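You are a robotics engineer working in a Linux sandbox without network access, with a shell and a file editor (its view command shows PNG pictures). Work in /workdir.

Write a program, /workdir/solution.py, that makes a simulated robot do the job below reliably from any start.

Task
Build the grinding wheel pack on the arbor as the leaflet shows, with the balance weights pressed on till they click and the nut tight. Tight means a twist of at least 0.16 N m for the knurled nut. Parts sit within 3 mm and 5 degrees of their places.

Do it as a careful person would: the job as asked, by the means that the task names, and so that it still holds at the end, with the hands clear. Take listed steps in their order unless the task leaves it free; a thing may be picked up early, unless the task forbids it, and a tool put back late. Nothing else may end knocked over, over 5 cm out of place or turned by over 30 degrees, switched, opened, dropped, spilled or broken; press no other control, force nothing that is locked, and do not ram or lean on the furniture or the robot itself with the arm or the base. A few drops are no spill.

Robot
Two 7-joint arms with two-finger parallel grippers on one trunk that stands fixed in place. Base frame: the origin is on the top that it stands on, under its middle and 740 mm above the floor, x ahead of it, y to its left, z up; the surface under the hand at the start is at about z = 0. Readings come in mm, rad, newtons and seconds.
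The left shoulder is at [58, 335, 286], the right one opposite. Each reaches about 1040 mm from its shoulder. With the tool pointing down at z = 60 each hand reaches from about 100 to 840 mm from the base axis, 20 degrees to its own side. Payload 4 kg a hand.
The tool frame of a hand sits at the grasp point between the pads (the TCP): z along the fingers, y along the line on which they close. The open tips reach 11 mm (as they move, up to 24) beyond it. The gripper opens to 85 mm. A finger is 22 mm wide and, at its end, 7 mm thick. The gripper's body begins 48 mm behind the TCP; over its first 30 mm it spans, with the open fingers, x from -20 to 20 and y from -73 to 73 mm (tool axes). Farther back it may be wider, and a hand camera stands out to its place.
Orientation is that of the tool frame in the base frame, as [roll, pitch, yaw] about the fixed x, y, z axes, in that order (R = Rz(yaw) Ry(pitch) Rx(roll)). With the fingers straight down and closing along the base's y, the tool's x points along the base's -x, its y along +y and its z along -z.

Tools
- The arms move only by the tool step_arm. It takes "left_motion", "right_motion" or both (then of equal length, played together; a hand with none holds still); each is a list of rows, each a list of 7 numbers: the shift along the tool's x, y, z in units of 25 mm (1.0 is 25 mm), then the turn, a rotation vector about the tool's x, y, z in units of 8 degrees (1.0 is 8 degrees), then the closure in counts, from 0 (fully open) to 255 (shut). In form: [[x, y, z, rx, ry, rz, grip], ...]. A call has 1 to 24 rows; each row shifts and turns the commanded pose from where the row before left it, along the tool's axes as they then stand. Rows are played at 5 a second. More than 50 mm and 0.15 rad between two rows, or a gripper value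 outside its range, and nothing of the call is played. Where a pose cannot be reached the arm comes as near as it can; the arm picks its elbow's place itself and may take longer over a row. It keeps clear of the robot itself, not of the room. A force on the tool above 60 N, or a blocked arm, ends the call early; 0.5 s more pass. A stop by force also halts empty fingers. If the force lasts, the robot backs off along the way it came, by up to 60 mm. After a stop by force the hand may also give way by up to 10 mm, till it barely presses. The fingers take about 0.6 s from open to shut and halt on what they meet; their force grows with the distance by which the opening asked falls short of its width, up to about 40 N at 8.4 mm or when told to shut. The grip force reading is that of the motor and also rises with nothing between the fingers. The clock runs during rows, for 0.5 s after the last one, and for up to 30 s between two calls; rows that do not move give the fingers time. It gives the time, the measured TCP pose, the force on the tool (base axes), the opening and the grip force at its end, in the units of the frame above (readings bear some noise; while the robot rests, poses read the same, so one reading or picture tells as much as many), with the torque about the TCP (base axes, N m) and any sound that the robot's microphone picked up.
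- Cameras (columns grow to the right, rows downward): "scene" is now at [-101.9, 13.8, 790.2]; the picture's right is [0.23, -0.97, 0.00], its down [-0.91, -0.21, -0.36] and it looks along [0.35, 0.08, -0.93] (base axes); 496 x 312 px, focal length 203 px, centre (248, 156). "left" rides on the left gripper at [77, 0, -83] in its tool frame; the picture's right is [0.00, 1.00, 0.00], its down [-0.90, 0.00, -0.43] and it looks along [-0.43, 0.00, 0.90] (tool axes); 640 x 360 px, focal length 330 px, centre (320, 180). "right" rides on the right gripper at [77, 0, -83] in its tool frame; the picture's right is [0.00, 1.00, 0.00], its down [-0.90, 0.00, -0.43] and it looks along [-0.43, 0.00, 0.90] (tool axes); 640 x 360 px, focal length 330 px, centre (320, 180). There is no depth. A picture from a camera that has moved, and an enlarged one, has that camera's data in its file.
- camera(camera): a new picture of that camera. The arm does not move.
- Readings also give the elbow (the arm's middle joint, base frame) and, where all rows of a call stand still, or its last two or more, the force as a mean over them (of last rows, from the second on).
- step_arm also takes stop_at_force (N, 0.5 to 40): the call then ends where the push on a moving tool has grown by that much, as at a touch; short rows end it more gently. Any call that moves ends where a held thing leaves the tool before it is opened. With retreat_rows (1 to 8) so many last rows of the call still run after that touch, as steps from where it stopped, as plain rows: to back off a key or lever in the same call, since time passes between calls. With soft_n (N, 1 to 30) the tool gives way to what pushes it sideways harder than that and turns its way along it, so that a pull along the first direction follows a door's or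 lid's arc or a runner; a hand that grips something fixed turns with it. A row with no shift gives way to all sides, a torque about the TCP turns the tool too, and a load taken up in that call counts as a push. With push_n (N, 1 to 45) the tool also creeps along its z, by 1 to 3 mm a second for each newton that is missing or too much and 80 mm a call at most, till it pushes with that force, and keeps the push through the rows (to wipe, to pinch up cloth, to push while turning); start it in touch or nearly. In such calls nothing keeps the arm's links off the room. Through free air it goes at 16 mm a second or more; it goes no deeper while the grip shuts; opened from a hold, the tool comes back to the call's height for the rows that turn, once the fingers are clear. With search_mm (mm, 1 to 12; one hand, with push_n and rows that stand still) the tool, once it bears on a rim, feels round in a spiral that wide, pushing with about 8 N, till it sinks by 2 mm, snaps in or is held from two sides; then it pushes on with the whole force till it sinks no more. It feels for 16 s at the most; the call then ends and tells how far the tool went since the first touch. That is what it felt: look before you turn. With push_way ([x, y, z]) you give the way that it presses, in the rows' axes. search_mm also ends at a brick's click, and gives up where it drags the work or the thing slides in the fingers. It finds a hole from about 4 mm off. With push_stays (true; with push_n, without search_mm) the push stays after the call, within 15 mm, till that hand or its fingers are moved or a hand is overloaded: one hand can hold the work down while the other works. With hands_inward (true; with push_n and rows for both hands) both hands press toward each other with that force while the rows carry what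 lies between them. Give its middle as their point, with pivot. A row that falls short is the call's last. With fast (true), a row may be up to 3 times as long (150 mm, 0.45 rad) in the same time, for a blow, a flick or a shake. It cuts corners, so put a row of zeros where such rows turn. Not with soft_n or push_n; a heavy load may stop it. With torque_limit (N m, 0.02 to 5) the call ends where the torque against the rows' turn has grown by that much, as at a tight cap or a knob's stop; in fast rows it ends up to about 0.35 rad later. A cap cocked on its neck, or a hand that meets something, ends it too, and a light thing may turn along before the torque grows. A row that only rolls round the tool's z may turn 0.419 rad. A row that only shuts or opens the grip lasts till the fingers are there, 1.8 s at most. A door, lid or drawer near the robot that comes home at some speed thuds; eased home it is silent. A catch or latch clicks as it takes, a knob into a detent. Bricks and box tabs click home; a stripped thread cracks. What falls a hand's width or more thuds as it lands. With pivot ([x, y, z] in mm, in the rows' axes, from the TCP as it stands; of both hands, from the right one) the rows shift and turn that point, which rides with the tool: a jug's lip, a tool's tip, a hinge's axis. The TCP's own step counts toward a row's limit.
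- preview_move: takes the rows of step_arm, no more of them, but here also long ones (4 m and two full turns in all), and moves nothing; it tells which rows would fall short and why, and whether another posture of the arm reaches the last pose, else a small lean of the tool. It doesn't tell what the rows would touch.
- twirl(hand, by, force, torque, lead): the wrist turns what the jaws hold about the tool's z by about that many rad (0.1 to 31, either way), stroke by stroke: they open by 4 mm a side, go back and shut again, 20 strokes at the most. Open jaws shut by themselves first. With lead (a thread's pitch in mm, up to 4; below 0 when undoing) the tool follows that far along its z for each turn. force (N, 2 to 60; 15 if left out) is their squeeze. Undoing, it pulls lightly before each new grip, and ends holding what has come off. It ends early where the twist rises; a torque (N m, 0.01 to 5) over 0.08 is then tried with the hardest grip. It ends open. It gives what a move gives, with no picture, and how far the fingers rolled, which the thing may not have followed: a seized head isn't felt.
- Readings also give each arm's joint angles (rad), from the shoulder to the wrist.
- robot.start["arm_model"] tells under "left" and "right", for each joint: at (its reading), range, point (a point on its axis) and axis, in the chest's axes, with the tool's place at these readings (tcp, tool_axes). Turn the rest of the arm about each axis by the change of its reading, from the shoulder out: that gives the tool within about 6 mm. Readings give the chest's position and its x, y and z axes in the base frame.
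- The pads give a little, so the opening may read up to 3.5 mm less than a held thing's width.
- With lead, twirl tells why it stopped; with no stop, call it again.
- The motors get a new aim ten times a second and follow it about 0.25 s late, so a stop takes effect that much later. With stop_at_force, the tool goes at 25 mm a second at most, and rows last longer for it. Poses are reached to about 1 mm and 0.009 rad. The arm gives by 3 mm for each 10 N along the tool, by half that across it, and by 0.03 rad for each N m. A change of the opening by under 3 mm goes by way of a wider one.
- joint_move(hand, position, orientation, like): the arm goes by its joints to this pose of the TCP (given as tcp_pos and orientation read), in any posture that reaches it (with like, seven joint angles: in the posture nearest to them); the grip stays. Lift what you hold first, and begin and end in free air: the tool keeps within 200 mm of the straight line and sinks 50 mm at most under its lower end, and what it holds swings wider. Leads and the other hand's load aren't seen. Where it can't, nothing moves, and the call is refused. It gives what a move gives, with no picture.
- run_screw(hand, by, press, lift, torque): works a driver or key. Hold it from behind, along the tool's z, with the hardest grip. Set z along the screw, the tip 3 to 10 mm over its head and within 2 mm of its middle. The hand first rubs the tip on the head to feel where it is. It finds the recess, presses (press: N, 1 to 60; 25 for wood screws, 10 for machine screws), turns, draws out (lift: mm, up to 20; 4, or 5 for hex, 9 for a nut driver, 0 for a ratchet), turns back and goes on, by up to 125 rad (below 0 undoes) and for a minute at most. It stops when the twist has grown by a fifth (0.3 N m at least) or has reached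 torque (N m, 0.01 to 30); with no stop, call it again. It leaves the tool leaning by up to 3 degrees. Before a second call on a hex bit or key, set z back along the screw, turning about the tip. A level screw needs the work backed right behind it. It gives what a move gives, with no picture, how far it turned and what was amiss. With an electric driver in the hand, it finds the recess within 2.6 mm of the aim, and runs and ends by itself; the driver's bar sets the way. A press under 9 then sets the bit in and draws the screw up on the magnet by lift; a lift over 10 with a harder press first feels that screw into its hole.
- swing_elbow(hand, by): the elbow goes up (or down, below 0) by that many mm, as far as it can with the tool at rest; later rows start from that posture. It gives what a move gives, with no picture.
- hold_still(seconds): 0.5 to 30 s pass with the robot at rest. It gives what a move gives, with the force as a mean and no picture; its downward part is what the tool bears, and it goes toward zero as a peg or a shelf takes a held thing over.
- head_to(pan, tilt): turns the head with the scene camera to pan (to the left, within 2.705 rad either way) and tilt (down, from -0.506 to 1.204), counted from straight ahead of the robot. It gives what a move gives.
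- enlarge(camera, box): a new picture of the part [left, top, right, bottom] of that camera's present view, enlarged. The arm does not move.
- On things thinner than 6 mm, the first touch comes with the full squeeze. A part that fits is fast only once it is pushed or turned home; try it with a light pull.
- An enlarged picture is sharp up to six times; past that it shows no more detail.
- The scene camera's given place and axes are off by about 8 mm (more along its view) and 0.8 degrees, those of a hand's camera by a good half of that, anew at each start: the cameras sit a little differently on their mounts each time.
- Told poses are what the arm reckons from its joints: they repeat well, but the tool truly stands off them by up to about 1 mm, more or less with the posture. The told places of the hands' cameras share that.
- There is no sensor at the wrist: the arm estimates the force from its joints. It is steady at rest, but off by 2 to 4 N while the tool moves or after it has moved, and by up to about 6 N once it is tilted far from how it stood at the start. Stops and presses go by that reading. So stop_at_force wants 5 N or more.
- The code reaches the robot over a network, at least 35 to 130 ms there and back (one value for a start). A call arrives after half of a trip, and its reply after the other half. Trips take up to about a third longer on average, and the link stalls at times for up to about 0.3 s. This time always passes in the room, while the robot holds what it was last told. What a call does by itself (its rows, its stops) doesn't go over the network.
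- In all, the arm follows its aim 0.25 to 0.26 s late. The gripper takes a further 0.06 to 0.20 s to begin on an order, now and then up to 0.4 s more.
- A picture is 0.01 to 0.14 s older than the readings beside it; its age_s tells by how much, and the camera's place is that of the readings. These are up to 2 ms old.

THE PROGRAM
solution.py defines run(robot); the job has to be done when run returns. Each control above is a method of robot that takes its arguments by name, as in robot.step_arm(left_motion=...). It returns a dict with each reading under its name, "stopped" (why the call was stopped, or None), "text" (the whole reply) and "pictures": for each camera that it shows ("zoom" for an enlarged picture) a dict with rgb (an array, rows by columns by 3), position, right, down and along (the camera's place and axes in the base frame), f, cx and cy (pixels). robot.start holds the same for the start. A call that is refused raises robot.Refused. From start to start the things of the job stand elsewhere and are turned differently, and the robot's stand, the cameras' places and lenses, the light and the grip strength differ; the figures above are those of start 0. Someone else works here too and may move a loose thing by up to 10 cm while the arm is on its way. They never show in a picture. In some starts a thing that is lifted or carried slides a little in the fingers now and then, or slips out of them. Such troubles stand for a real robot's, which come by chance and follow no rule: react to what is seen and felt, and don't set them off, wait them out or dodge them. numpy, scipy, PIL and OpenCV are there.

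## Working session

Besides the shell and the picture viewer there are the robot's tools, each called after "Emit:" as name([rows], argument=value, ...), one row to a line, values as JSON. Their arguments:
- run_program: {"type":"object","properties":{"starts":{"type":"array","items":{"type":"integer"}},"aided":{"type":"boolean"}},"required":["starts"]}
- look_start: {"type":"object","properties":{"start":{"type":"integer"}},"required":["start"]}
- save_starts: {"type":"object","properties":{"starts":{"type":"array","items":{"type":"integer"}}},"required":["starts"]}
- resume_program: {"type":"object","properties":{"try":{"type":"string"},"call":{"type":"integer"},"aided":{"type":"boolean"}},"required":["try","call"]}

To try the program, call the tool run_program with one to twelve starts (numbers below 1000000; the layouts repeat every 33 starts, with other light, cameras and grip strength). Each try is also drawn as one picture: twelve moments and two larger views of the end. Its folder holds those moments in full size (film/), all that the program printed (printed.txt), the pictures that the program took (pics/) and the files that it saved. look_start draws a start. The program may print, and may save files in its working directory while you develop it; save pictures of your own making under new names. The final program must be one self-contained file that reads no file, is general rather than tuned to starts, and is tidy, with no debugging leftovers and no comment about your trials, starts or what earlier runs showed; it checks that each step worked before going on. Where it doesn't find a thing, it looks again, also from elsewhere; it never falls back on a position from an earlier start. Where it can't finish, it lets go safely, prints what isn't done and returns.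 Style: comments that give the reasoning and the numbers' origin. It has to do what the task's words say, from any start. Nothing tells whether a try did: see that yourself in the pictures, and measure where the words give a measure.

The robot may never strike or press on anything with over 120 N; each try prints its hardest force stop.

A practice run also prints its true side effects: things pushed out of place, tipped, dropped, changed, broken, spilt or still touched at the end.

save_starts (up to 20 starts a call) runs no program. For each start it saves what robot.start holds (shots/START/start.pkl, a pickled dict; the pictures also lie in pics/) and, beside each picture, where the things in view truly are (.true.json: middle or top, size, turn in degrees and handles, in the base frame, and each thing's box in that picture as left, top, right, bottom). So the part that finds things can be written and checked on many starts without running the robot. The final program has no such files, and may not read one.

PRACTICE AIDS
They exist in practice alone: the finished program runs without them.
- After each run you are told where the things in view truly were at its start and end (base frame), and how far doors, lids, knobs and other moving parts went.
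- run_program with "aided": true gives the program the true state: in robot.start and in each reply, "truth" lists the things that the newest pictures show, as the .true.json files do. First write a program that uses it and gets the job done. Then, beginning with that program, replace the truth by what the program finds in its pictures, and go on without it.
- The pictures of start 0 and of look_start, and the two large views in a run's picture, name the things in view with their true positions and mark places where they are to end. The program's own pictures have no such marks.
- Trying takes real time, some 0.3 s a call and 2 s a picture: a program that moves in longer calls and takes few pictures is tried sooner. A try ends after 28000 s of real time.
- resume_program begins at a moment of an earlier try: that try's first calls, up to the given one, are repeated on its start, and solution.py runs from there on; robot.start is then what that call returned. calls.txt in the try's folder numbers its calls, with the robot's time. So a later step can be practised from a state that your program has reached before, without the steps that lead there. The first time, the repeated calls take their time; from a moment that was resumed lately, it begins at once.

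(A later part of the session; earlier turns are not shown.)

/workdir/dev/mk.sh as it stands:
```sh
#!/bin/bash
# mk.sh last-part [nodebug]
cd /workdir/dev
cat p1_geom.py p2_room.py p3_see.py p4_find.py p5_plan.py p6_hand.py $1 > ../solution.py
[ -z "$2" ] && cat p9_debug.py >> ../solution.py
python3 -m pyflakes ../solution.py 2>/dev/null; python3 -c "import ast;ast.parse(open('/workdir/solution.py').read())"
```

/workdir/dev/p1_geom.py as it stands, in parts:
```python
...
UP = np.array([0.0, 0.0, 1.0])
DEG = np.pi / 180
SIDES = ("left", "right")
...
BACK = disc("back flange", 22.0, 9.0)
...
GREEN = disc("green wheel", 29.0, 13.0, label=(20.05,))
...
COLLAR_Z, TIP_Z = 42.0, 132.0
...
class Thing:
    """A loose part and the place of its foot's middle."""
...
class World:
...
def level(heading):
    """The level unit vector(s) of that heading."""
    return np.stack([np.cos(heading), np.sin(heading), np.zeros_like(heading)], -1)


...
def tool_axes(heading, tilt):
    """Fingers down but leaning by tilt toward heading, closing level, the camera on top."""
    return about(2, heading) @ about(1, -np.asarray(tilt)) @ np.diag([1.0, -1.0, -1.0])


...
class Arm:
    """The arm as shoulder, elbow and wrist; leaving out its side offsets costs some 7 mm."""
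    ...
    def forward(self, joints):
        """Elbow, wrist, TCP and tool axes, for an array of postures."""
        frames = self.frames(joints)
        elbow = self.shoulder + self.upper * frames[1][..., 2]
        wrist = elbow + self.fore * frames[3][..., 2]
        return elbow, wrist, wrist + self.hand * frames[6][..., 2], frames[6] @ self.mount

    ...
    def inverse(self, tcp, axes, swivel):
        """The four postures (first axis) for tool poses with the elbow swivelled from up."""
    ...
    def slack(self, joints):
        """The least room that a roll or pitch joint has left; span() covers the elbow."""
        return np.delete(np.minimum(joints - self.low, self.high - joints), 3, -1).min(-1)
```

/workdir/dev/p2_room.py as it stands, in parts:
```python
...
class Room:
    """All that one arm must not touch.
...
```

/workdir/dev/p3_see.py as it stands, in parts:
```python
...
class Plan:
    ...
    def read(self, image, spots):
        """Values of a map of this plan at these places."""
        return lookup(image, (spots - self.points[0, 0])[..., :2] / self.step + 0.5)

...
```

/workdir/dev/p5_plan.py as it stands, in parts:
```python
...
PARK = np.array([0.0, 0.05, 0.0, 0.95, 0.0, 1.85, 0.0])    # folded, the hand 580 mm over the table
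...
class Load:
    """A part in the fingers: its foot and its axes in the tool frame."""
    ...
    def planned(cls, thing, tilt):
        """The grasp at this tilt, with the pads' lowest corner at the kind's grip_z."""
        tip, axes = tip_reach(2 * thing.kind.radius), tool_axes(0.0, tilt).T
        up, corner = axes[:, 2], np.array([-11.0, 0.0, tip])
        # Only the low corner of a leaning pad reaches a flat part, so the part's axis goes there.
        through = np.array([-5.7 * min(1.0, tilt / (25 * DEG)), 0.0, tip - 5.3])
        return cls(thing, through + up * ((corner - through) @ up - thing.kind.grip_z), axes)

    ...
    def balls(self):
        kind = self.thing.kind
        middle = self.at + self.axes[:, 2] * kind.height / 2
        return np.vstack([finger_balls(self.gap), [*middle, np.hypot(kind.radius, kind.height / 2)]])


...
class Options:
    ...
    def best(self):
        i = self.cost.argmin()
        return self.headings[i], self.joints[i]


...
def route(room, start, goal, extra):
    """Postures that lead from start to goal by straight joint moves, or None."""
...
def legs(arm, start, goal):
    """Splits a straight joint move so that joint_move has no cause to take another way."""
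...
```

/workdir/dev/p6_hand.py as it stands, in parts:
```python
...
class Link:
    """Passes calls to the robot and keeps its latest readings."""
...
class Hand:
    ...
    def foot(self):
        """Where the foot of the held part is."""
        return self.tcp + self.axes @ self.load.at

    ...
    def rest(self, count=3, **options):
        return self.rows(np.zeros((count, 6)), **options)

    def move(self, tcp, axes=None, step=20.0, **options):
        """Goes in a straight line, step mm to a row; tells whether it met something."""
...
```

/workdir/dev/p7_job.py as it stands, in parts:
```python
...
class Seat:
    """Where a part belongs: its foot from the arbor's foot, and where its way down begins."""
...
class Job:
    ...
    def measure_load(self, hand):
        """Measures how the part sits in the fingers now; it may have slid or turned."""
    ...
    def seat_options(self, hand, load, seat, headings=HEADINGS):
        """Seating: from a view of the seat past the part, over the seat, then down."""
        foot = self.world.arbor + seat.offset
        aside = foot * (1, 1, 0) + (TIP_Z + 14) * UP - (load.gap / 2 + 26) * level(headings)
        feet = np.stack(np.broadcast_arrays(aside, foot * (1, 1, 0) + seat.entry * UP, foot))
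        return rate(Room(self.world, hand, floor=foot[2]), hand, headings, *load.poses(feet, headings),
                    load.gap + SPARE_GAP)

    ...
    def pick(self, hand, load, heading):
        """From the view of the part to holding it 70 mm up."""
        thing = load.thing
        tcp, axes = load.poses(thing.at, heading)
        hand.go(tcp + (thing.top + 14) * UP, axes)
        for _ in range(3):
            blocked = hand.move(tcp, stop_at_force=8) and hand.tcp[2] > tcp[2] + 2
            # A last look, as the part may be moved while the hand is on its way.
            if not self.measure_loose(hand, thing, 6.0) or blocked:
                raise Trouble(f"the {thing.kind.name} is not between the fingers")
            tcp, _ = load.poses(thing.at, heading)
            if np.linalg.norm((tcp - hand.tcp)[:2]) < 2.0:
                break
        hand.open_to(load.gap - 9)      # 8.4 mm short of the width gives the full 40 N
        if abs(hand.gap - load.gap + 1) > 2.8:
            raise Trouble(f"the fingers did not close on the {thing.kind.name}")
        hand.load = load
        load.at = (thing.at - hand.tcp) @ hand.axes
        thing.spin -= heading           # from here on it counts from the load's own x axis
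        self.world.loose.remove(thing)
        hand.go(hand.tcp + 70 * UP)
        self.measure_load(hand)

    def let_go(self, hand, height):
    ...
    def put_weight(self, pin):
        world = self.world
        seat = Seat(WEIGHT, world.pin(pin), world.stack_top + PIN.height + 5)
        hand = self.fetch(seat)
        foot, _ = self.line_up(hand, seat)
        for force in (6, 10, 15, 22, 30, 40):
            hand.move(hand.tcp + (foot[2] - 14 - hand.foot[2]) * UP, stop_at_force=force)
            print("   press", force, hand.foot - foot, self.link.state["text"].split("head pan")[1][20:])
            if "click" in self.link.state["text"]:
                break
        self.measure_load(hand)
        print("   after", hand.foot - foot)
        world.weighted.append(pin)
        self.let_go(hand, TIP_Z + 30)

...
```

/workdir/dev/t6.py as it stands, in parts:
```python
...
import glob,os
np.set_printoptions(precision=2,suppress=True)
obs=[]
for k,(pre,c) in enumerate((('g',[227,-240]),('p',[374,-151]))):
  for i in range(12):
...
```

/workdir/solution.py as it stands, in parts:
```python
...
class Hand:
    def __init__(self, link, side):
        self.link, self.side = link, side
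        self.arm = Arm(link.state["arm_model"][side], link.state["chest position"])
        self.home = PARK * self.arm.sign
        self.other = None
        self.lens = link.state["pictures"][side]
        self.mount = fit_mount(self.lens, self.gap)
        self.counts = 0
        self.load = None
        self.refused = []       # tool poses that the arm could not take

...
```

```bash
cd /workdir && grep -n "^weight" runs/011_start0/printed.txt | head; awk '/^weight/{f=1} f' runs/011_start0/printed.txt | head -70 | cut -c1-330; cat dev/tl.py dev/mont.py
```

```text
156:weight
weight
  #173 202.2 joint_move r  [339.6, -362.1, 111.6] F[-0.6, -0.4, -0.2] gap 72.7/0.1  dq 0.02
  #174 203.3 step_arm r  [339.6, -361.7, 111.5] F[0.1, 0.6, -0.5] gap 25.7/0.1  
   fit053 sup 0.99 at [ 339.33 -361.06   -0.91] moved [-0.16 -0.01 -0.91] turned [ 0.02 -0.03  0.  ]
  #177 204.8 step_arm r  [339.3, -361.1, 54.6] F[0.3, 0.9, 0.7] gap 25.7/0.1  
  #178 206.4 step_arm r {'stop_at_force': 8} [339.4, -361.0, 26.7] F[0.3, 0.1, -0.4] gap 25.7/0.0  
   fit054 sup 0.96 at [ 339.24 -361.18   -0.24] moved [-0.09 -0.12 -0.24] turned [ 0.02 -0.03  0.  ]
  #180 207.7 step_arm r  [339.5, -361.0, 26.6] F[0.0, -0.5, -0.1] gap 12.0/30.9  
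  #181 209.0 step_arm r  [339.6, -360.8, 97.1] F[0.0, 0.3, -1.0] gap 12.0/30.1  
   fit055 sup 0.80 at [ 339.31 -361.07   69.93] moved [-0.03 -0.09 -0.57] turned [ 0.54 -1.14  0.  ]
  #183 211.8 joint_move r  [306.9, -127.6, 173.5] F[0.2, -0.7, -1.0] gap 12.0/30.1  dq 0.03
   fit056 sup 0.83 at [ 307.32 -128.11  146.73] moved [-0.16  0.19  0.39] turned [ 0.15  0.5  -0.  ]
   fit057 sup 0.86 at [279.8  -80.96   0.06] moved [-0.56 -0.12  0.06] turned [0.03 0.11 0.42]
  #186 213.2 step_arm r  [291.5, -100.4, 166.4] F[-0.5, -0.3, -0.7] gap 12.0/30.2  
   fit058 sup 0.91 at [ 291.99 -100.96  139.39] moved [ 0.11 -0.25 -0.24] turned [ 0.13  0.43 -0.  ]
  #188 215.1 step_arm r {'stop_at_force': 6} [291.8, -100.9, 144.5] F[0.8, -0.5, 0.2] gap 12.0/30.4 {'stopped': 'stopped in row 2 (right hand): the force on the tool changed by as muc', 'heard': 'snap'} 
   press 6 [ 0.64 -0.56 -0.51] 
heard: snap
stopped in row 2 (right hand): the force on the tool changed by as much as was asked; the commanded pose now lies on the row's line, as far along as the tool got
  #189 216.1 step_arm r {'stop_at_force': 10} [291.7, -101.1, 144.1] F[0.1, 0.1, -2.2] gap 12.0/31.2 {'stopped': 'stopped in row 1 (right hand): the force on the tool changed by as muc'} 
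   press 10 [ 0.55 -0.78 -0.91] 
stopped in row 1 (right hand): the force on the tool changed by as much as was asked; the commanded pose now lies on the row's line, as far along as the tool got
  #190 217.3 step_arm r {'stop_at_force': 15} [291.8, -101.1, 142.4] F[1.2, -1.0, 0.6] gap 12.0/30.0 {'stopped': 'stopped in row 1 (right hand): the force on the tool changed by as muc'} 
   press 15 [ 0.65 -0.78 -2.61] 
stopped in row 1 (right hand): the force on the tool changed by as much as was asked; the commanded pose now lies on the row's line, as far along as the tool got
  #191 218.6 step_arm r {'stop_at_force': 22} [291.8, -101.1, 142.3] F[-1.0, -0.8, 1.2] gap 12.0/30.2 {'stopped': 'stopped in row 1 (right hand): the force on the tool changed by as muc'} 
   press 22 [ 0.65 -0.78 -2.71] 
stopped in row 1 (right hand): the force on the tool changed by as much as was asked; the commanded pose now lies on the row's line, as far along as the tool got
  #192 219.6 step_arm r {'stop_at_force': 30} [292.2, -101.0, 141.8] F[-1.8, -5.9, 26.1] gap 12.0/30.3  
   press 30 [ 1.08 -0.63 -3.21] 
  #193 220.6 step_arm r {'stop_at_force': 40} [292.4, -101.2, 141.3] F[-5.8, -11.6, 52.5] gap 12.0/30.4  
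   press 40 [ 1.14 -0.69 -3.72] 
   fit059 sup 0.77 at [ 293.03 -102.14  115.97] moved [ 0.25 -0.56  1.68] turned [ 0.47 -1.22  0.  ]
   after [ 1.39 -1.26 -2.03]
  #195 222.7 step_arm r  [292.0, -101.2, 142.0] F[0.1, -0.6, -1.3] gap 25.9/0.1  
  #196 223.9 step_arm r  [291.2, -100.6, 165.6] F[0.5, 0.2, -2.2] gap 25.9/0.0  
Trying again: the right hand did not get where it was sent.
  #197 224.8 step_arm r  [291.5, -100.2, 165.6] F[0.6, 0.2, -0.7] gap 40.1/0.1  
  #198 225.8 step_arm r  [291.6, -100.4, 182.2] F[0.3, -0.4, -1.1] gap 40.1/0.0  
  #199 228.1 joint_move r  [362.0, -66.0, 161.9] F[0.0, -0.7, -1.0] gap 40.1/0.1  dq 0.01
  #200 229.8 joint_move r  [379.0, -25.8, 111.3] F[0.3, 0.4, 0.3] gap 40.1/0.1  dq 0.01
  #201 230.8 step_arm r  [378.8, -25.7, 111.5] F[0.5, 1.5, -0.5] gap 25.9/0.2  
   fit060 sup 0.97 at [379.18 -26.09  -0.8 ] moved [-0.01  0.09 -0.8 ] turned [ 0.03 -0.03  0.  ]
  #204 232.2 step_arm r  [379.6, -26.0, 54.7] F[0.2, -0.8, 0.4] gap 25.9/0.1  
  #205 233.8 step_arm r {'stop_at_force': 8} [379.0, -26.7, 26.8] F[-0.1, 0.9, -0.1] gap 25.9/0.1  
   fit061 sup 0.99 at [379.53 -26.27  -0.05] moved [ 0.35 -0.18 -0.05] turned [ 0.02 -0.02 -0.  ]
  #207 234.9 step_arm r  [379.0, -26.7, 26.9] F[-0.2, 0.2, 0.2] gap 12.0/35.7  
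  #208 236.2 step_arm r  [378.9, -26.6, 97.3] F[0.3, 0.6, -0.6] gap 12.0/35.7  
   fit062 sup 0.86 at [378.97 -26.34  70.11] moved [-0.51 -0.21 -0.29] turned [-0.11 -0.41 -0.  ]
  #210 240.8 joint_move r  [339.0, -57.5, 159.5] F[0.5, -0.1, -1.6] gap 12.0/35.7  dq 0.02
  #211 244.4 joint_move r  [268.7, -78.7, 172.6] F[0.7, 0.3, -0.7] gap 12.0/35.3  dq 0.02
   fit063 sup 0.85 at [268.81 -78.75 145.48] moved [ 0.06 -0.13  0.07] turned [ 0.05 -0.57  0.  ]
   fit064 sup 0.84 at [279.78 -80.94  -0.15] moved [-0.02  0.02 -0.15] turned [-0.25 -0.01  0.45]
  #214 245.7 step_arm r  [291.1, -99.8, 168.3] F[0.5, -0.7, -0.7] gap 12.0/35.5  
   fit065 sup 0.79 at [291.21 -99.77 140.95] moved [-0.02  0.1  -0.24] turned [ 0.1  -0.48  0.  ]
  #216 247.1 step_arm r {'stop_at_force': 6} [290.8, -100.1, 159.0] F[0.4, 0.0, 0.7] gap 12.0/35.4 {'stopped': 'stopped in row 1 (right hand): the force on the tool changed by as muc'} 
   press 6 [-0.49  0.16 13.65] 
stopped in row 1 (right hand): the force on the tool changed by as much as was asked; the commanded pose now lies on the row's line, as far along as the tool got
  #217 248.2 step_arm r {'stop_at_force': 10} [291.2, -100.1, 158.8] F[-0.4, -0.4, -1.6] gap 12.0/35.4 {'stopped': 'stopped in row 1 (right hand): the force on the tool changed by as muc'} 
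   press 10 [-0.08  0.21 13.45] 
stopped in row 1 (right hand): the force on the tool changed by as much as was asked; the commanded pose now lies on the row's line, as far along as the tool got
  #218 249.3 step_arm r {'stop_at_force': 15} [291.7, -100.4, 158.0] F[0.5, -0.9, 0.0] gap 12.0/36.3 {'stopped': 'stopped in row 1 (right hand): the force on the tool changed by as muc'} 
   press 15 [ 0.39 -0.12 12.65] 
stopped in row 1 (right hand): the force on the tool changed by as much as was asked; the commanded pose now lies on the row's line, as far along as the tool got
  #219 250.7 step_arm r {'stop_at_force': 22} [292.2, -99.8, 154.6] F[-0.3, -1.6, 3.6] gap 12.0/34.7 {'stopped': 'stopped in row 2 (right hand): the force on the tool changed by as muc'} 
   press 22 [0.81 0.55 9.25] 
stopped in row 2 (right hand): the force on the tool changed by as much as was asked; the commanded pose now lies on the row's line, as far along as the tool got
  #220 252.2 step_arm r {'stop_at_force': 30} [292.0, -99.8, 152.8] F[-0.5, 0.3, -0.6] gap 12.0/35.9 {'stopped': 'stopped in row 2 (right hand): the force on the tool changed by as muc'} 
   press 30 [0.74 0.53 7.45] 
stopped in row 2 (right hand): the force on the tool changed by as much as was asked; the commanded pose now lies on the row's line, as far along as the tool got
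import pickle, json, sys, glob
from PIL import Image
for f in ('p1_geom.py','p2_room.py','p3_see.py','p4_find.py','p5_plan.py','p6_hand.py','p7_job.py'):
    try: src=open('/workdir/dev/'+f).read()
    except FileNotFoundError: continue
    exec(compile(src,f,'exec'))
np.set_printoptions(precision=2,suppress=True,linewidth=170)
NAMES=['back','green','spacer','pink','spacer','cream','blue']
def truth(s,extra=()):
    th=[]
    for c in ('scene','left','right'):
        for t in json.load(open(f'/workdir/shots/{s%33}/pics/000_{c}.true.json'))['things']:
            if not any(t['centre']==y['centre'] for y in th): th.append(t)
    for t in extra:
        if not any(t['centre']==y['centre'] for y in th): th.append(t)
    out=[];w=0;leaf=None
    for t in th:
        n=t['name']
        if n=='leaflet': leaf=(t['centre'][0],t['centre'][1],np.radians(t['yaw']+90)); continue
        k={'back flange':BACK,'spacer ring':SPACER,'balance flange':BLUE,'balance weight':WEIGHT,'knurled nut':NUT}.get(n)
        if k is None: k=(GREEN,PINK,CREAM)[w]; w+=1
        out.append(Thing(k,np.array([*t['centre'][:2],0.])))
    return out,leaf
def surveys():
    for f in sorted(glob.glob('/workdir/runs/009*/survey.pkl')):
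        s=int(f.split('start')[1].split('/')[0]); d=pickle.load(open(f,'rb')); yield s,d,truth(s,d['truth'])
def overlay(view,pts,name=None,col=(255,0,255)):
    im=cv2.resize(view.rgb.astype(np.uint8),None,fx=2,fy=2,interpolation=cv2.INTER_CUBIC)
    for u,v in view.project(pts)*2-.5:
        if abs(u)<1e4 and abs(v)<1e4: cv2.circle(im,(int(u*16),int(v*16)),16,col,-1,cv2.LINE_AA,4)
    if name: Image.fromarray(im).save(name)
    return im
def L(d,n): return pickle.load(open(f'/workdir/runs/{d}/{n}.pkl','rb'))
import sys
from PIL import Image
out,cols,scale=sys.argv[1],int(sys.argv[2]),float(sys.argv[3]); fs=sys.argv[4:]
ims=[Image.open(f).convert('RGB') for f in fs]
w=int(max(i.width for i in ims)*scale); h=int(max(i.height for i in ims)*scale)
im=Image.new('RGB',(w*cols,h*((len(ims)+cols-1)//cols)))
for n,i in enumerate(ims): im.paste(i.resize((int(i.width*scale),int(i.height*scale)),Image.LANCZOS),((n%cols)*w,(n//cols)*h))
im.save('/workdir/pics/'+out+'.png')
```

View /workdir/start0/pics/000_scene.png

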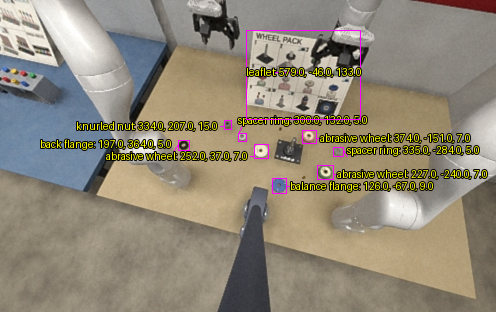

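```bash
cd /workdir && python3 - <<'E'
s=open('dev/p7_job.py').read()
a=s.index("        for force in (6, 10, 15, 22, 30, 40):"); b=s.index("        self.measure_load(hand)\n        print(\"   after\"")
s=s[:a]+'''        for force in (8, 14, 20):
            hand.move(hand.tcp + (foot[2] - 8 - hand.foot[2]) * UP, step=1.5, stop_at_force=force)
            print("   press", force, hand.foot - foot)
            if "snap" in str(self.link.state.get("heard")):
                break
        hand.rest(4)
        hand.move(hand.tcp + 1.5 * UP, step=0.5)
        hand.rest(4)
        hand.move(hand.tcp + 1.0 * UP, step=0.5)
        hand.rest(4)
        print("   pulled", hand.foot - foot)
'''+s[b:]
open('dev/p7_job.py','w').write(s)
E
dev/mk.sh p7_job.py
```

```text
(no output)
```

Emit:
run_program(starts=[0])

```text
start 0: the program crashed; ended at 109 s after 85 calls; force stops 0; side effects: pack coarse is still touched; picture: runs/012_start0/film.png
truly, at the start (base frame, mm): back flange middle [197.0, 364.0, 5.0], turned -98.0 degrees; abrasive wheel middle [227.0, -240.0, 7.0], turned -45.0 degrees; spacer ring middle [300.0, 132.0, 5.0], turned 167.0 degrees; abrasive wheel middle [374.0, -151.0, 7.0], turned 75.0 degrees; spacer ring middle [335.0, -284.0, 5.0], turned -167.0 degrees; abrasive wheel middle [252.0, 37.0, 7.0], turned 21.0 degrees; balance flange middle [126.0, -67.0, 9.0], turned 22.0 degrees; balance weight middle [379.0, -24.0, 7.0], turned 85.0 degrees; knurled nut middle [334.0, 207.0, 15.0], turned -123.0 degrees; leaflet middle [579.0, -46.0, 133.0], turned -87.0 degrees
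truly, at the end (base frame, mm): back flange middle [280.0, -80.0, 47.0], turned -60.0 degrees; abrasive wheel middle [227.0, -240.0, 83.0], turned -45.0 degrees; spacer ring middle [300.0, 132.0, 5.0], turned 167.0 degrees; abrasive wheel middle [374.0, -151.0, 7.0], turned 75.0 degrees; spacer ring middle [335.0, -284.0, 5.0], turned -167.0 degrees; abrasive wheel middle [252.0, 37.0, 7.0], turned 21.0 degrees; balance flange middle [126.0, -67.0, 9.0], turned 22.0 degrees; balance weight middle [379.0, -24.0, 7.0], turned 85.0 degrees; balance weight middle [182.0, -159.0, 7.0], turned -150.0 degrees; balance weight middle [340.0, -360.0, 7.0], turned -86.0 degrees; knurled nut middle [334.0, 207.0, 15.0], turned -123.0 degrees; leaflet middle [579.0, -46.0, 133.0], turned -87.0 degrees
87.0, 65.8] F[1.3, 0.2, 0.8] gap 58.1/0.0  
  #63 78.9 step_arm r  [284.1, -86.5, 185.5] F[0.6, 0.0, -0.5] gap 58.1/0.0  
green wheel
  #64 82.4 joint_move r  [598.5, -284.4, 390.9] F[-1.0, -0.2, 0.0] gap 58.1/0.1  dq 0.01
  #65 86.1 joint_move r  [599.5, -521.3, 591.9] F[-0.3, -0.3, 1.9] gap 58.1/0.0  dq 0.05
  #66 89.8 joint_move r  [434.5, -330.1, 579.7] F[-0.6, -1.0, -0.1] gap 58.1/0.1  dq 0.07
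  #67 93.5 joint_move l  [530.1, 3.0, 321.3] F[0.9, -1.2, -0.5] gap 85.2/0.1  dq 0.02
  #68 97.1 joint_move l  [215.6, -198.5, 97.3] F[0.9, 1.4, -1.0] gap 85.2/0.0  dq 0.04
  #69 98.2 step_arm l  [215.6, -198.6, 97.4] F[0.4, 1.3, -1.1] gap 72.5/0.0  
   fit015 sup 0.88 at [ 227.63 -237.84    0.03] moved [0.32 0.47 0.03] turned [ 0.01 -0.    0.  ]
  #72 99.9 step_arm l  [227.4, -235.6, 49.8] F[0.8, 2.0, -0.9] gap 72.5/0.2  
  #73 101.5 step_arm l {'stop_at_force': 8} [226.1, -234.4, 23.8] F[0.3, -0.4, -0.2] gap 72.5/0.1  
   fit016 sup 0.84 at [ 227.49 -238.26    0.31] moved [-0.14 -0.42  0.31] turned [ 0.03 -0.    0.  ]
  #75 103.5 step_arm l  [226.2, -234.3, 23.7] F[-0.6, -0.5, -0.9] gap 58.1/39.3  
  #76 104.8 step_arm l  [227.1, -234.5, 93.6] F[-0.7, 1.1, -2.1] gap 58.1/39.1  
   fit017 sup 0.88 at [ 228.15 -238.47   70.21] moved [-0.24 -0.01  0.31] turned [ 0.16  1.08 -0.  ]
Trying again: joint_move was refused: it found no way there; nothing moved.
  #78 106.1 step_arm l  [226.8, -234.3, 99.5] F[-0.3, 0.5, -3.2] gap 58.1/39.5  
Trying again: joint_move was refused: it found no way there; nothing moved.
  #79 107.2 step_arm l  [226.7, -234.3, 100.0] F[-0.1, 0.5, -3.0] gap 58.1/39.8  
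Trying again: joint_move was refused: it found no way there; nothing moved.
Trying again: joint_move was refused: it found no way there; nothing moved.
Trying again: joint_move was refused: it found no way there; nothing moved.
Trying again: joint_move was refused: it found no way there; nothing moved.
Traceback (most recent call last):
  File "solution.py", line 1442, in run
    Job(robot).build()
    ~~~~~~~~~~~~~~~~^^
  File "solution.py", line 1431, in build
    self.attempt(self.put_disc, kind)
    ~~~~~~~~~~~~^^^^^^^^^^^^^^^^^^^^^
  File "solution.py", line 1422, in attempt
    raise GiveUp("a step failed six times")
<run_path>.GiveUp: a step failed six times
```

```bash
cd /workdir && cat runs/012_start0/printed.txt | head -50 | cut -c1-260; tail -12 runs/012_start0/calls.txt | cut -c1-400; sed -n 1,45p runs/011_start0/printed.txt | cut -c1-200
```

```text
  #1 2.7 step_arm l  [478.2, 257.0, 376.6] F[1.2, -0.3, -0.9] gap 85.2/0.1  
  #2 7.4 joint_move l  [477.7, 294.8, 471.5] F[-0.2, -1.3, 0.6] gap 85.2/0.1  dq 0.01
  #3 12.1 joint_move l  [434.7, 329.9, 579.0] F[0.6, -1.1, -0.6] gap 85.2/0.1  dq 0.09
  #4 13.5 step_arm r  [442.8, -123.3, 395.4] F[-0.3, 0.2, -0.8] gap 85.2/0.1  
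  #5 17.7 joint_move r  [468.5, -225.8, 482.0] F[-0.4, 0.2, -0.6] gap 85.2/0.0  dq 0.01
  #6 22.0 joint_move r  [434.4, -330.3, 579.7] F[-0.4, 0.1, -0.6] gap 85.2/0.1  dq 0.10
   fit001 sup 0.86 at [277.75 -79.34  -0.43] moved [21.61 -9.52 -0.43] turned [-0.06  0.15 -0.09]
   fit002 sup 0.86 at [277.76 -79.31  -0.4 ] moved [ 0.02  0.03 -0.4 ] turned [-0.06  0.16 -0.08]
   fit003 sup 0.73 at [279.59 -79.46   0.07] moved [23.46 -9.63  0.07] turned [ 0.1   0.   -0.15]
   fit004 sup 0.72 at [279.57 -79.43  -0.08] moved [-0.02  0.02 -0.08] turned [ 0.15  0.06 -0.15]
World(arbor=array([278.67, -79.37,   0.  ]), doubt=6.0, front=np.float64(3.139516609362869), leaflet=(np.float64(570.8331994845122), np.float64(-47.25835908395273), np.float64(0.03127076777373052)), loose=[Thing(kind=cream wheel, at=array([255.32,  35.28,   0.
back flange
  #30 32.4 joint_move r  [489.9, 56.0, 362.1] F[-0.7, -0.7, 0.0] gap 85.2/0.0  dq 0.06
  #31 36.0 joint_move r  [242.9, 324.0, 91.3] F[1.0, -0.8, -0.1] gap 85.2/0.1  dq 0.06
  #32 37.1 step_arm r  [243.0, 324.2, 91.7] F[1.2, -0.3, 0.7] gap 58.1/0.0  
   fit005 sup 0.98 at [198.12 363.51  -0.51] moved [ 0.5   0.36 -0.51] turned [ 0.    0.01 -0.  ]
  #35 38.8 step_arm r  [203.4, 358.1, 47.0] F[1.7, -0.4, -0.4] gap 58.1/0.1  
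  #36 40.2 step_arm r {'stop_at_force': 8} [203.0, 358.5, 24.9] F[0.6, -1.1, 0.2] gap 58.1/0.1  
   fit006 sup 0.01 at [202.8  367.61   0.64] moved [4.67 4.1  0.64] turned [ 0. -0.  0.]
Trying again: the back flange is not between the fingers.
  #38 41.5 step_arm r  [203.0, 358.3, 24.6] F[0.9, -0.6, -0.2] gap 72.5/0.0  
  #39 43.6 step_arm r  [203.2, 357.5, 100.8] F[0.8, -0.8, 0.1] gap 72.5/0.1  
  #40 44.8 joint_move r  [233.7, 328.4, 91.9] F[0.8, 0.0, -0.1] gap 72.5/0.1  dq 0.06
  #41 45.8 step_arm r  [233.4, 328.4, 91.6] F[2.1, 0.1, -0.9] gap 58.1/0.1  
   fit007 sup 0.00 at [196.12 362.85  -0.21] moved [-2.01 -0.66 -0.21] turned [ 0. -0.  0.]
  #44 49.0 joint_move r  [277.2, 350.3, 140.4] F[-0.8, -0.3, -0.2] gap 58.3/0.0  dq 0.04
  #45 53.9 joint_move r  [266.5, 354.0, 91.9] F[0.8, 0.4, 0.7] gap 58.3/0.0  dq 0.07
  #46 54.6 step_arm r  [266.4, 353.9, 91.7] F[1.4, 0.1, 0.1] gap 58.3/0.0  
   fit008 sup 0.98 at [278.99 400.79  -0.26] moved [ 0.55 -0.4  -0.26] turned [-0.01 -0.    0.  ]
  #49 56.3 step_arm r  [277.4, 394.0, 47.7] F[1.0, -0.7, 0.2] gap 58.1/0.1  
  #50 57.8 step_arm r {'stop_at_force': 8} [276.1, 394.0, 23.8] F[0.3, -0.1, 0.5] gap 58.1/0.1  
   fit009 sup 0.98 at [278.93 400.58  -0.14] moved [-0.06 -0.21 -0.14] turned [0. 0. 0.]
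  #52 59.6 step_arm r  [277.1, 393.7, 23.9] F[1.2, 0.1, -0.2] gap 43.9/39.1  
  #53 60.9 step_arm r  [277.1, 393.6, 94.3] F[-0.6, 0.0, -0.9] gap 43.9/39.1  
   fit010 sup 0.94 at [278.96 400.3   70.05] moved [ 0.04 -0.13 -0.33] turned [-0.08 -0.29 -0.  ]
  #55 65.5 joint_move r  [474.7, 196.3, 183.9] F[1.1, 0.3, -1.4] gap 43.9/39.4  dq 0.05
  #56 69.5 joint_move r  [305.8, -127.4, 170.3] F[1.5, 0.2, -1.0] gap 43.9/39.5  dq 0.01
   fit011 sup 0.97 at [ 302.37 -121.45  146.13] moved [-0.06  0.01  0.11] turned [-0.01  0.1   0.  ]
   fit012 sup 0.76 at [280.12 -81.09   0.16] moved [ 1.45 -1.72  0.16] turned [0.11 0.11 0.12]
   fit013 sup 0.75 at [280.13 -81.11   0.18] moved [ 0.01 -0.02  0.18] turned [0.1  0.11 0.13]
  #59 70.9 step_arm r  [283.7, -87.0, 164.3] F[1.5, -0.7, -0.5] gap 43.9/39.4  
   fit014 sup 0.98 at [280.24 -80.93 140.18] moved [ 0.02 -0.05  0.  ] turned [ 0.02  0.22 -0.  ]
  #61 76.0 step_arm r {'stop_at_force': 10} [283.6, -87.0, 65.9] F[1.5, -0.7, 0.6] gap 43.9/39.6 {'stopped': 'stopped in row 6 (right hand): the force on the tool changed by as muc'} 
  #62 77.0 step_arm r  [283.6, -87.0, 65.8] F[1.3, 0.2, 0.8] gap 58.1/0.0  
  #63 78.9 step_arm r  [284.1, -86.5, 185.5] F[0.6, 0.0, -0.5] gap 58.1/0.0  
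green wheel
  #64 82.4 joint_move r  [598.5, -284.4, 390.9] F[-1.0, -0.2, 0.0] gap 58.1/0.1  dq 0.01
  #65 86.1 joint_move r  [599.5, -521.3, 591.9] F[-0.3, -0.3, 1.9] gap 58.1/0.0  dq 0.05
  #66 89.8 joint_move r  [434.5, -330.1, 579.7] F[-0.6, -1.0, -0.1] gap 58.1/0.1  dq 0.07
  #67 93.5 joint_move l  [530.1, 3.0, 321.3] F[0.9, -1.2, -0.5] gap 85.2/0.1  dq 0.02
68 97.1 s joint_move
69 98.2 s step_arm
70 98.3 s camera
71 98.5 s enlarge
72 99.9 s step_arm
73 101.5 s step_arm
74 101.5 s enlarge
75 103.5 s step_arm
76 104.8 s step_arm
77 104.9 s enlarge
78 106.1 s step_arm
79 107.2 s step_arm
  #1 2.6 step_arm l  [478.1, 257.2, 377.0] F[0.8, -0.6, -1.6] gap 85.2/0.1  
  #2 7.3 joint_move l  [477.8, 294.2, 472.3] F[-0.7, -1.5, -0.3] gap 85.2/0.1  dq 0.01
  #3 12.0 joint_move l  [434.1, 330.3, 580.0] F[0.8, -1.2, -1.2] gap 85.2/0.1  dq 0.09
  #4 13.4 step_arm r  [442.7, -123.5, 394.6] F[0.1, -0.2, -0.8] gap 85.2/0.1  
  #5 17.6 joint_move r  [468.5, -226.1, 481.8] F[-0.3, -0.4, -0.1] gap 85.2/0.0  dq 0.01
  #6 21.9 joint_move r  [434.5, -330.1, 580.3] F[-0.4, 0.5, -0.7] gap 85.2/0.0  dq 0.10
   fit001 sup 0.85 at [277.48 -79.41  -0.33] moved [21.35 -9.59 -0.33] turned [-0.04  0.2  -0.08]
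   fit002 sup 0.85 at [277.48 -79.42  -0.35] moved [-0.   -0.   -0.35] turned [-0.04  0.21 -0.09]
   fit003 sup 0.70 at [279.82 -79.63  -0.06] moved [23.68 -9.81 -0.06] turned [ 0.17  0.03 -0.14]
   fit004 sup 0.72 at [279.81 -79.63  -0.15] moved [-0.01  0.01 -0.15] turned [ 0.2   0.06 -0.13]
World(arbor=array([278.64, -79.52,   0.  ]), doubt=6.0, front=np.float64(3.13966708771888), leaflet=(np.float64(570.2549902365347), np.float64(-47.41123479337385), np.float64(0.03514927722260681)), lo
back flange
  #30 32.2 joint_move r  [490.1, 55.7, 362.8] F[-0.1, 0.1, 0.2] gap 85.2/0.1  dq 0.05
  #31 35.7 joint_move r  [243.4, 323.4, 91.5] F[0.7, -0.2, 0.9] gap 85.2/0.0  dq 0.06
  #32 36.9 step_arm r  [243.4, 323.4, 91.4] F[1.0, -0.2, 0.5] gap 58.1/0.0  
   fit005 sup 0.98 at [197.92 363.38  -0.49] moved [ 0.32  0.38 -0.49] turned [ 0.01  0.01 -0.  ]
  #35 38.5 step_arm r  [202.9, 359.2, 48.3] F[0.7, -0.3, -0.3] gap 58.3/0.0  
  #36 40.0 step_arm r {'stop_at_force': 8} [202.8, 357.8, 23.1] F[0.2, -0.1, 0.4] gap 58.1/0.1  
   fit006 sup 0.99 at [198.29 363.42  -0.42] moved [ 0.37  0.04 -0.42] turned [-0. -0. -0.]
  #38 41.7 step_arm r  [202.9, 357.8, 23.6] F[1.0, -0.5, 0.1] gap 43.7/39.2  
  #39 43.0 step_arm r  [203.6, 357.6, 94.3] F[0.4, 0.3, -1.1] gap 43.7/39.0  
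   fit007 sup 0.96 at [198.55 362.91  70.2 ] moved [-0.47 -0.31 -0.49] turned [ 0.05 -0.35  0.  ]
  #41 46.7 joint_move r  [326.2, -107.4, 170.0] F[0.8, -0.8, -0.9] gap 43.7/39.5  dq 0.02
   fit008 sup 0.97 at [ 319.98 -103.82  145.89] moved [-0.02 -0.04  0.03] turned [ 0.12  0.04 -0.  ]
   fit009 sup 0.74 at [280.22 -81.28   0.48] moved [ 1.57 -1.76  0.48] turned [-0.01  0.17  0.05]
   fit010 sup 0.75 at [280.22 -81.28   0.5 ] moved [ 0.01 -0.    0.5 ] turned [-0.01  0.17  0.05]
  #44 48.1 step_arm r  [286.2, -84.7, 164.0] F[0.9, -0.6, -1.1] gap 43.7/39.8  
   fit011 sup 0.95 at [280.02 -81.01 139.99] moved [ 0.06 -0.05  0.07] turned [ 0.14  0.47 -0.  ]
  #46 53.1 step_arm r {'stop_at_force': 10} [286.7, -84.9, 65.7] F[0.5, -1.0, 1.6] gap 43.7/39.4 {'stopped': 'stopped in row 6 (right hand): the force on the tool changed by as muc'} 
  #47 54.2 step_arm r  [286.7, -84.9, 65.6] F[1.1, -0.7, 1.0] gap 58.1/0.1  
  #48 56.4 step_arm r  [287.2, -85.4, 186.6] F[1.8, -1.0, -0.3] gap 58.1/0.1  
green wheel
  #49 58.2 joint_move r  [257.8, -254.1, 96.9] F[-0.3, 0.4, -1.0] gap 58.1/0.1  dq 0.03
  #50 59.3 step_arm r  [258.0, -253.9, 96.9] F[0.8, 0.1, 0.3] gap 72.0/0.0  
   fit012 sup 0.86 at [ 226.83 -240.62    0.67] moved [0.13 0.35 0.67] turned [ 0.01  0.01 -0.  ]
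  #53 60.7 step_arm r  [228.8, -242.1, 50.9] F[-0.2, -0.2, 0.3] gap 72.0/0.1  
  #54 62.4 step_arm r {'stop_at_force': 8} [230.1, -242.0, 22.7] F[0.9, -0.3, 0.9] gap 72.0/0.1  
   fit013 sup 0.86 at [ 227.06 -240.56    0.88] moved [0.24 0.06 0.88] turned [ 0. -0. -0.]
  #56 63.6 step_arm r  [230.3, -241.9, 22.8] F[-0.1, -0.5, 0.0] gap 58.1/35.8  
  #57 65.0 step_arm r  [230.1, -242.5, 93.1] F[2.0, -0.5, -1.1] gap 58.1/35.3  
   fit014 sup 0.86 at [ 227.02 -240.77   71.19] moved [0.16 0.39 0.89] turned [-0.21 -0.15 -0.  ]
  #59 67.6 joint_move r  [322.1, -123.1, 168.0] F[0.0, -0.4, -0.7] gap 58.1/35.6  dq 0.04
   fit015 sup 0.84 at [ 319.46 -120.44  146.24] moved [-0.03  0.04  0.13] turned [-0.06 -0.2  -0.  ]
   fit016 sup 0.91 at [280.12 -80.84   1.06] moved [-0.11  0.44  1.06] turned [0.06 0.2  0.04]
  #62 69.0 step_arm r  [282.4, -83.1, 161.2] F[0.6, -0.3, -1.4] gap 58.1/35.8  
```

View /workdir/runs/012_start0/film.png

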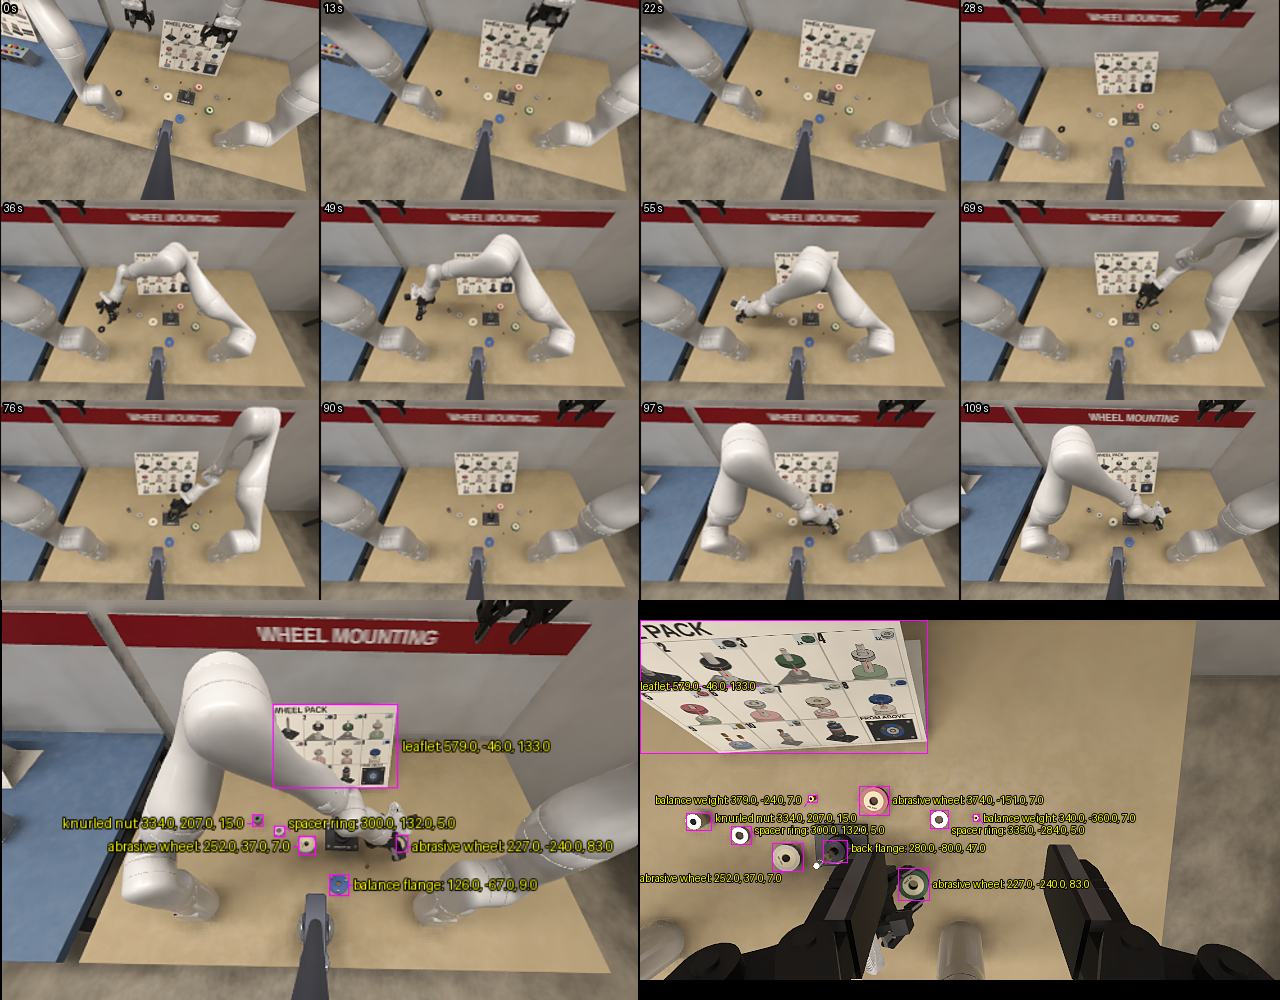

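```bash
cd /workdir && cp solution.py /tmp/sol_keep.py && cat > dev/x2.py <<'E'

def run(robot):
    import pickle
    s = robot.start
    print({k: s[k] for k in s if k.startswith('left') or k.startswith('right_j')})
    st = START
    arm = Arm(st['arm_model']['left'], st['chest position'])
    q0 = np.array(s['left_joint angles'])
    tcp0 = np.array(s['left_tcp_pos']); R0 = Rotation.from_euler('xyz', s['left_orientation']).as_matrix()
    def jm(tcp, R, like=None):
        try:
            a = dict(hand='left', position=list(map(float, tcp)), orientation=Rotation.from_matrix(R).as_euler('xyz').tolist())
            if like is not None: a['like'] = list(map(float, like))
            r = robot.joint_move(**a)
            print('ok', r['left_tcp_pos'], r['left_joint angles'], r['stopped']); return True
        except robot.Refused as e:
            print('refused', tcp, e); return False
    print('fk', arm.forward(q0))
    for d in ([0, 0, 20], [0, 0, 60], [40, 40, 60], [60, 120, 80]):
        if jm(tcp0 + d, R0, q0):
            jm(tcp0, R0, q0)
    for h in range(0, 360, 30):
        axes = tool_axes(h * DEG, 35 * DEG)
        tcp = np.array([280., -80, 168]) - 48 * level(h * DEG)
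        qs = arm.inverse(tcp[None], axes[None], np.array([0.0]))[:, 0]
        qs = [q for q in qs if arm.slack(q) > 0.12]
        if not qs: print(h, 'none'); continue
        q = min(qs, key=lambda q: abs(q - q0).max())
        print(h, q, abs(q - q0).max(), len(legs(arm, q0, q)))
        if abs(q - q0).max() < 1.5:
            if jm(tcp, axes, q): jm(tcp0, R0, q0)
E
python3 - <<'E'
import pickle
s=pickle.load(open('/workdir/shots/0/start.pkl','rb'))
d={k:s[k] for k in ('arm_model','chest position')}
src=''.join(open('/workdir/dev/'+f).read() for f in ('p1_geom.py','p2_room.py','p3_see.py','p4_find.py','p5_plan.py'))
open('/workdir/solution.py','w').write(src+'\nnp.set_printoptions(precision=2,suppress=True)\nSTART='+repr(d)+'\n'+open('/workdir/dev/x2.py').read())
E
```

```text
(no output)
```

Emit:
resume_program(try="012_start0", call=77)

```text
start 0: the program ran to its end; ended at 122 s after 10 calls; force stops 0; side effects: pack coarse is still touched; picture: runs/013_start0/film.png
truly, at the start (base frame, mm): back flange middle [197.0, 364.0, 5.0], turned -98.0 degrees; abrasive wheel middle [227.0, -240.0, 7.0], turned -45.0 degrees; spacer ring middle [300.0, 132.0, 5.0], turned 167.0 degrees; abrasive wheel middle [374.0, -151.0, 7.0], turned 75.0 degrees; spacer ring middle [335.0, -284.0, 5.0], turned -167.0 degrees; abrasive wheel middle [252.0, 37.0, 7.0], turned 21.0 degrees; balance flange middle [126.0, -67.0, 9.0], turned 22.0 degrees; balance weight middle [379.0, -24.0, 7.0], turned 85.0 degrees; knurled nut middle [334.0, 207.0, 15.0], turned -123.0 degrees; leaflet middle [579.0, -46.0, 133.0], turned -87.0 degrees
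truly, at the end (base frame, mm): back flange middle [280.0, -80.0, 47.0], turned -60.0 degrees; abrasive wheel middle [227.0, -241.0, 77.0], turned -45.0 degrees; spacer ring middle [300.0, 132.0, 5.0], turned 167.0 degrees; abrasive wheel middle [374.0, -151.0, 7.0], turned 75.0 degrees; spacer ring middle [335.0, -284.0, 5.0], turned -167.0 degrees; abrasive wheel middle [252.0, 37.0, 7.0], turned 21.0 degrees; balance flange middle [126.0, -67.0, 9.0], turned 22.0 degrees; balance weight middle [379.0, -24.0, 7.0], turned 85.0 degrees; balance weight middle [340.0, -360.0, 7.0], turned -86.0 degrees; knurled nut middle [334.0, 207.0, 15.0], turned -123.0 degrees; leaflet middle [579.0, -46.0, 133.0], turned -87.0 degrees
{'left_tcp_pos': [227.0, -234.6, 93.6], 'left_orientation': [3.14, -0.615, -1.309], 'left_contact_force': [-0.8, 1.2, -1.9], 'left_wrist_torque': [-0.17, -0.03, 0.16], 'left_finger_gap': 58.1, 'left_grasp_force': 39.3, 'left_joint angles': [1.251, 0.653, -0.023, 1.972, 0.14, -0.098, -0.098], 'left_elbow': [145.9, 89.0, 620.1], 'right_joint angles': [0.063, 0.052, 0.073, 0.946, -0.005, 1.855, 0.007]}
fk (array([140.27,  87.42, 620.09]), array([182.75, -62.02, 346.77]), array([ 228.27, -234.53,   93.87]), array([[ 0.21, -0.97,  0.15],
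       [-0.79, -0.26, -0.56],
       [ 0.58,  0.  , -0.82]]))
ok [227.2, -234.4, 113.8] [1.239, 0.611, -0.038, 1.96, 0.141, -0.044, -0.098] None
ok [226.4, -234.6, 93.1] [1.253, 0.654, -0.021, 1.974, 0.136, -0.101, -0.096] None
ok [227.0, -234.9, 154.1] [1.215, 0.529, -0.073, 1.925, 0.14, 0.075, -0.093] None
ok [226.6, -234.5, 93.1] [1.253, 0.654, -0.023, 1.974, 0.133, -0.101, -0.094] None
ok [267.2, -194.6, 153.7] [0.967, 0.506, -0.232, 1.997, 0.213, 0.045, -0.037] None
ok [227.6, -234.8, 93.8] [1.239, 0.654, -0.033, 1.969, 0.14, -0.094, -0.093] None
ok [286.9, -113.9, 173.5] [0.611, 0.393, -0.466, 2.159, -0.284, 0.038, 0.593] None
ok [226.8, -234.3, 93.2] [1.251, 0.654, -0.023, 1.974, 0.112, -0.099, -0.077] None
0 [ 1.58  0.5   0.    1.91  0.8   0.92 -2.15] 2.050499244129374 2
30 [ 1.52  0.7   0.    1.51  0.56  1.29 -2.3 ] 2.2049325942484925 2
60 [ 1.4   0.89  0.    1.1   0.38  1.64 -2.51] 2.413881022503884 2
90 [ 1.24  1.06  0.    0.74  0.2   1.92 -2.8 ] 2.697494801567854 2
120 none
150 [ 0.9   1.04  0.    0.78  2.92 -1.89 -0.38] 2.7778097252112146 3
180 [ 0.74  0.87  0.    1.14 -0.4   1.6   2.48] 2.5817409879394084 2
210 [ 0.62  0.67  0.    1.56 -0.58  1.25  2.28] 2.3800184139712357 2
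240 [ 0.57  0.47  0.    1.96  2.3  -0.88 -1.01] 2.1591550293282658 2
270 [ 0.7   0.29  0.    2.29  1.83 -0.47 -1.09] 1.6941432750270047 1
300 [ 1.11  0.21  0.    2.43 -0.31 -0.11  0.26] 0.4549083723937435 1
ok [255.7, -38.0, 167.7] [1.084, 0.213, -0.016, 2.429, -0.258, -0.117, 0.216] None
ok [226.4, -234.8, 93.1] [1.248, 0.654, -0.028, 1.976, 0.106, -0.106, -0.07] None
330 [ 1.49  0.31  0.    2.26  1.23  0.52 -2.05] 1.9548741733597168 1
```

```bash
cd /workdir && cat > dev/x2.py <<'E'

def run(robot):
    st = dict(robot.start); st.update(START)
    class H: pass
    hs = []
    link = Link(robot)
    for side in SIDES:
        h = Hand.__new__(Hand); h.link, h.side = link, side
        h.arm = Arm(st['arm_model'][side], st['chest position']); h.home = PARK * h.arm.sign; h.refused = []; h.load = None; h.counts = 108
        hs.append(h)
    hs[0].other, hs[1].other = hs[1], hs[0]
    job = Job.__new__(Job); job.link, job.hands = link, hs
    job.world = w = World(np.array([280.1, -81.1, 0]), 0.0, np.pi, (570.8, -47.3, 0.031), [], [BACK])
    hand = hs[0]
    hand.load = Load.planned(Thing(GREEN, np.zeros(3)), 35 * DEG)
    opt = job.seat_options(hand, hand.load, Seat(GREEN, w.stack_top * UP, TIP_Z + 5))
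    print(opt.cost)
    h, q = opt.best(); q0 = hand.joints
    path = route(Room(w, hand), q0, q, hand.load.balls())
    print(h / DEG, q0, q, path)
    ls = legs(hand.arm, q0, path[0]); print(ls)
    def jm(q):
        _, _, tcp, R = hand.arm.forward(q)
        try:
            r = link.robot.joint_move(hand='left', position=list(map(float, tcp)), orientation=Rotation.from_matrix(R).as_euler('xyz').tolist(), like=list(map(float, q)))
            print('ok', q, r['left_tcp_pos'], r['left_joint angles'], r['stopped']); return True
        except robot.Refused as e:
            print('refused', q, tcp, e); return False
    if not jm(ls[0]):
        for s in np.linspace(0, 1, 5)[1:]:
            jm(q0 + (ls[0] - q0) * s)
E
python3 - <<'E'
import pickle
s=pickle.load(open('/workdir/shots/0/start.pkl','rb'))
d={k:s[k] for k in ('arm_model','chest position')}
src=''.join(open('/workdir/dev/'+f).read() for f in ('p1_geom.py','p2_room.py','p3_see.py','p4_find.py','p5_plan.py','p6_hand.py','p7_job.py'))
open('/workdir/solution.py','w').write(src+'\nnp.set_printoptions(precision=2,suppress=True)\nSTART='+repr(d)+'\n'+open('/workdir/dev/x2.py').read())
E
```

```text
(no output)
```

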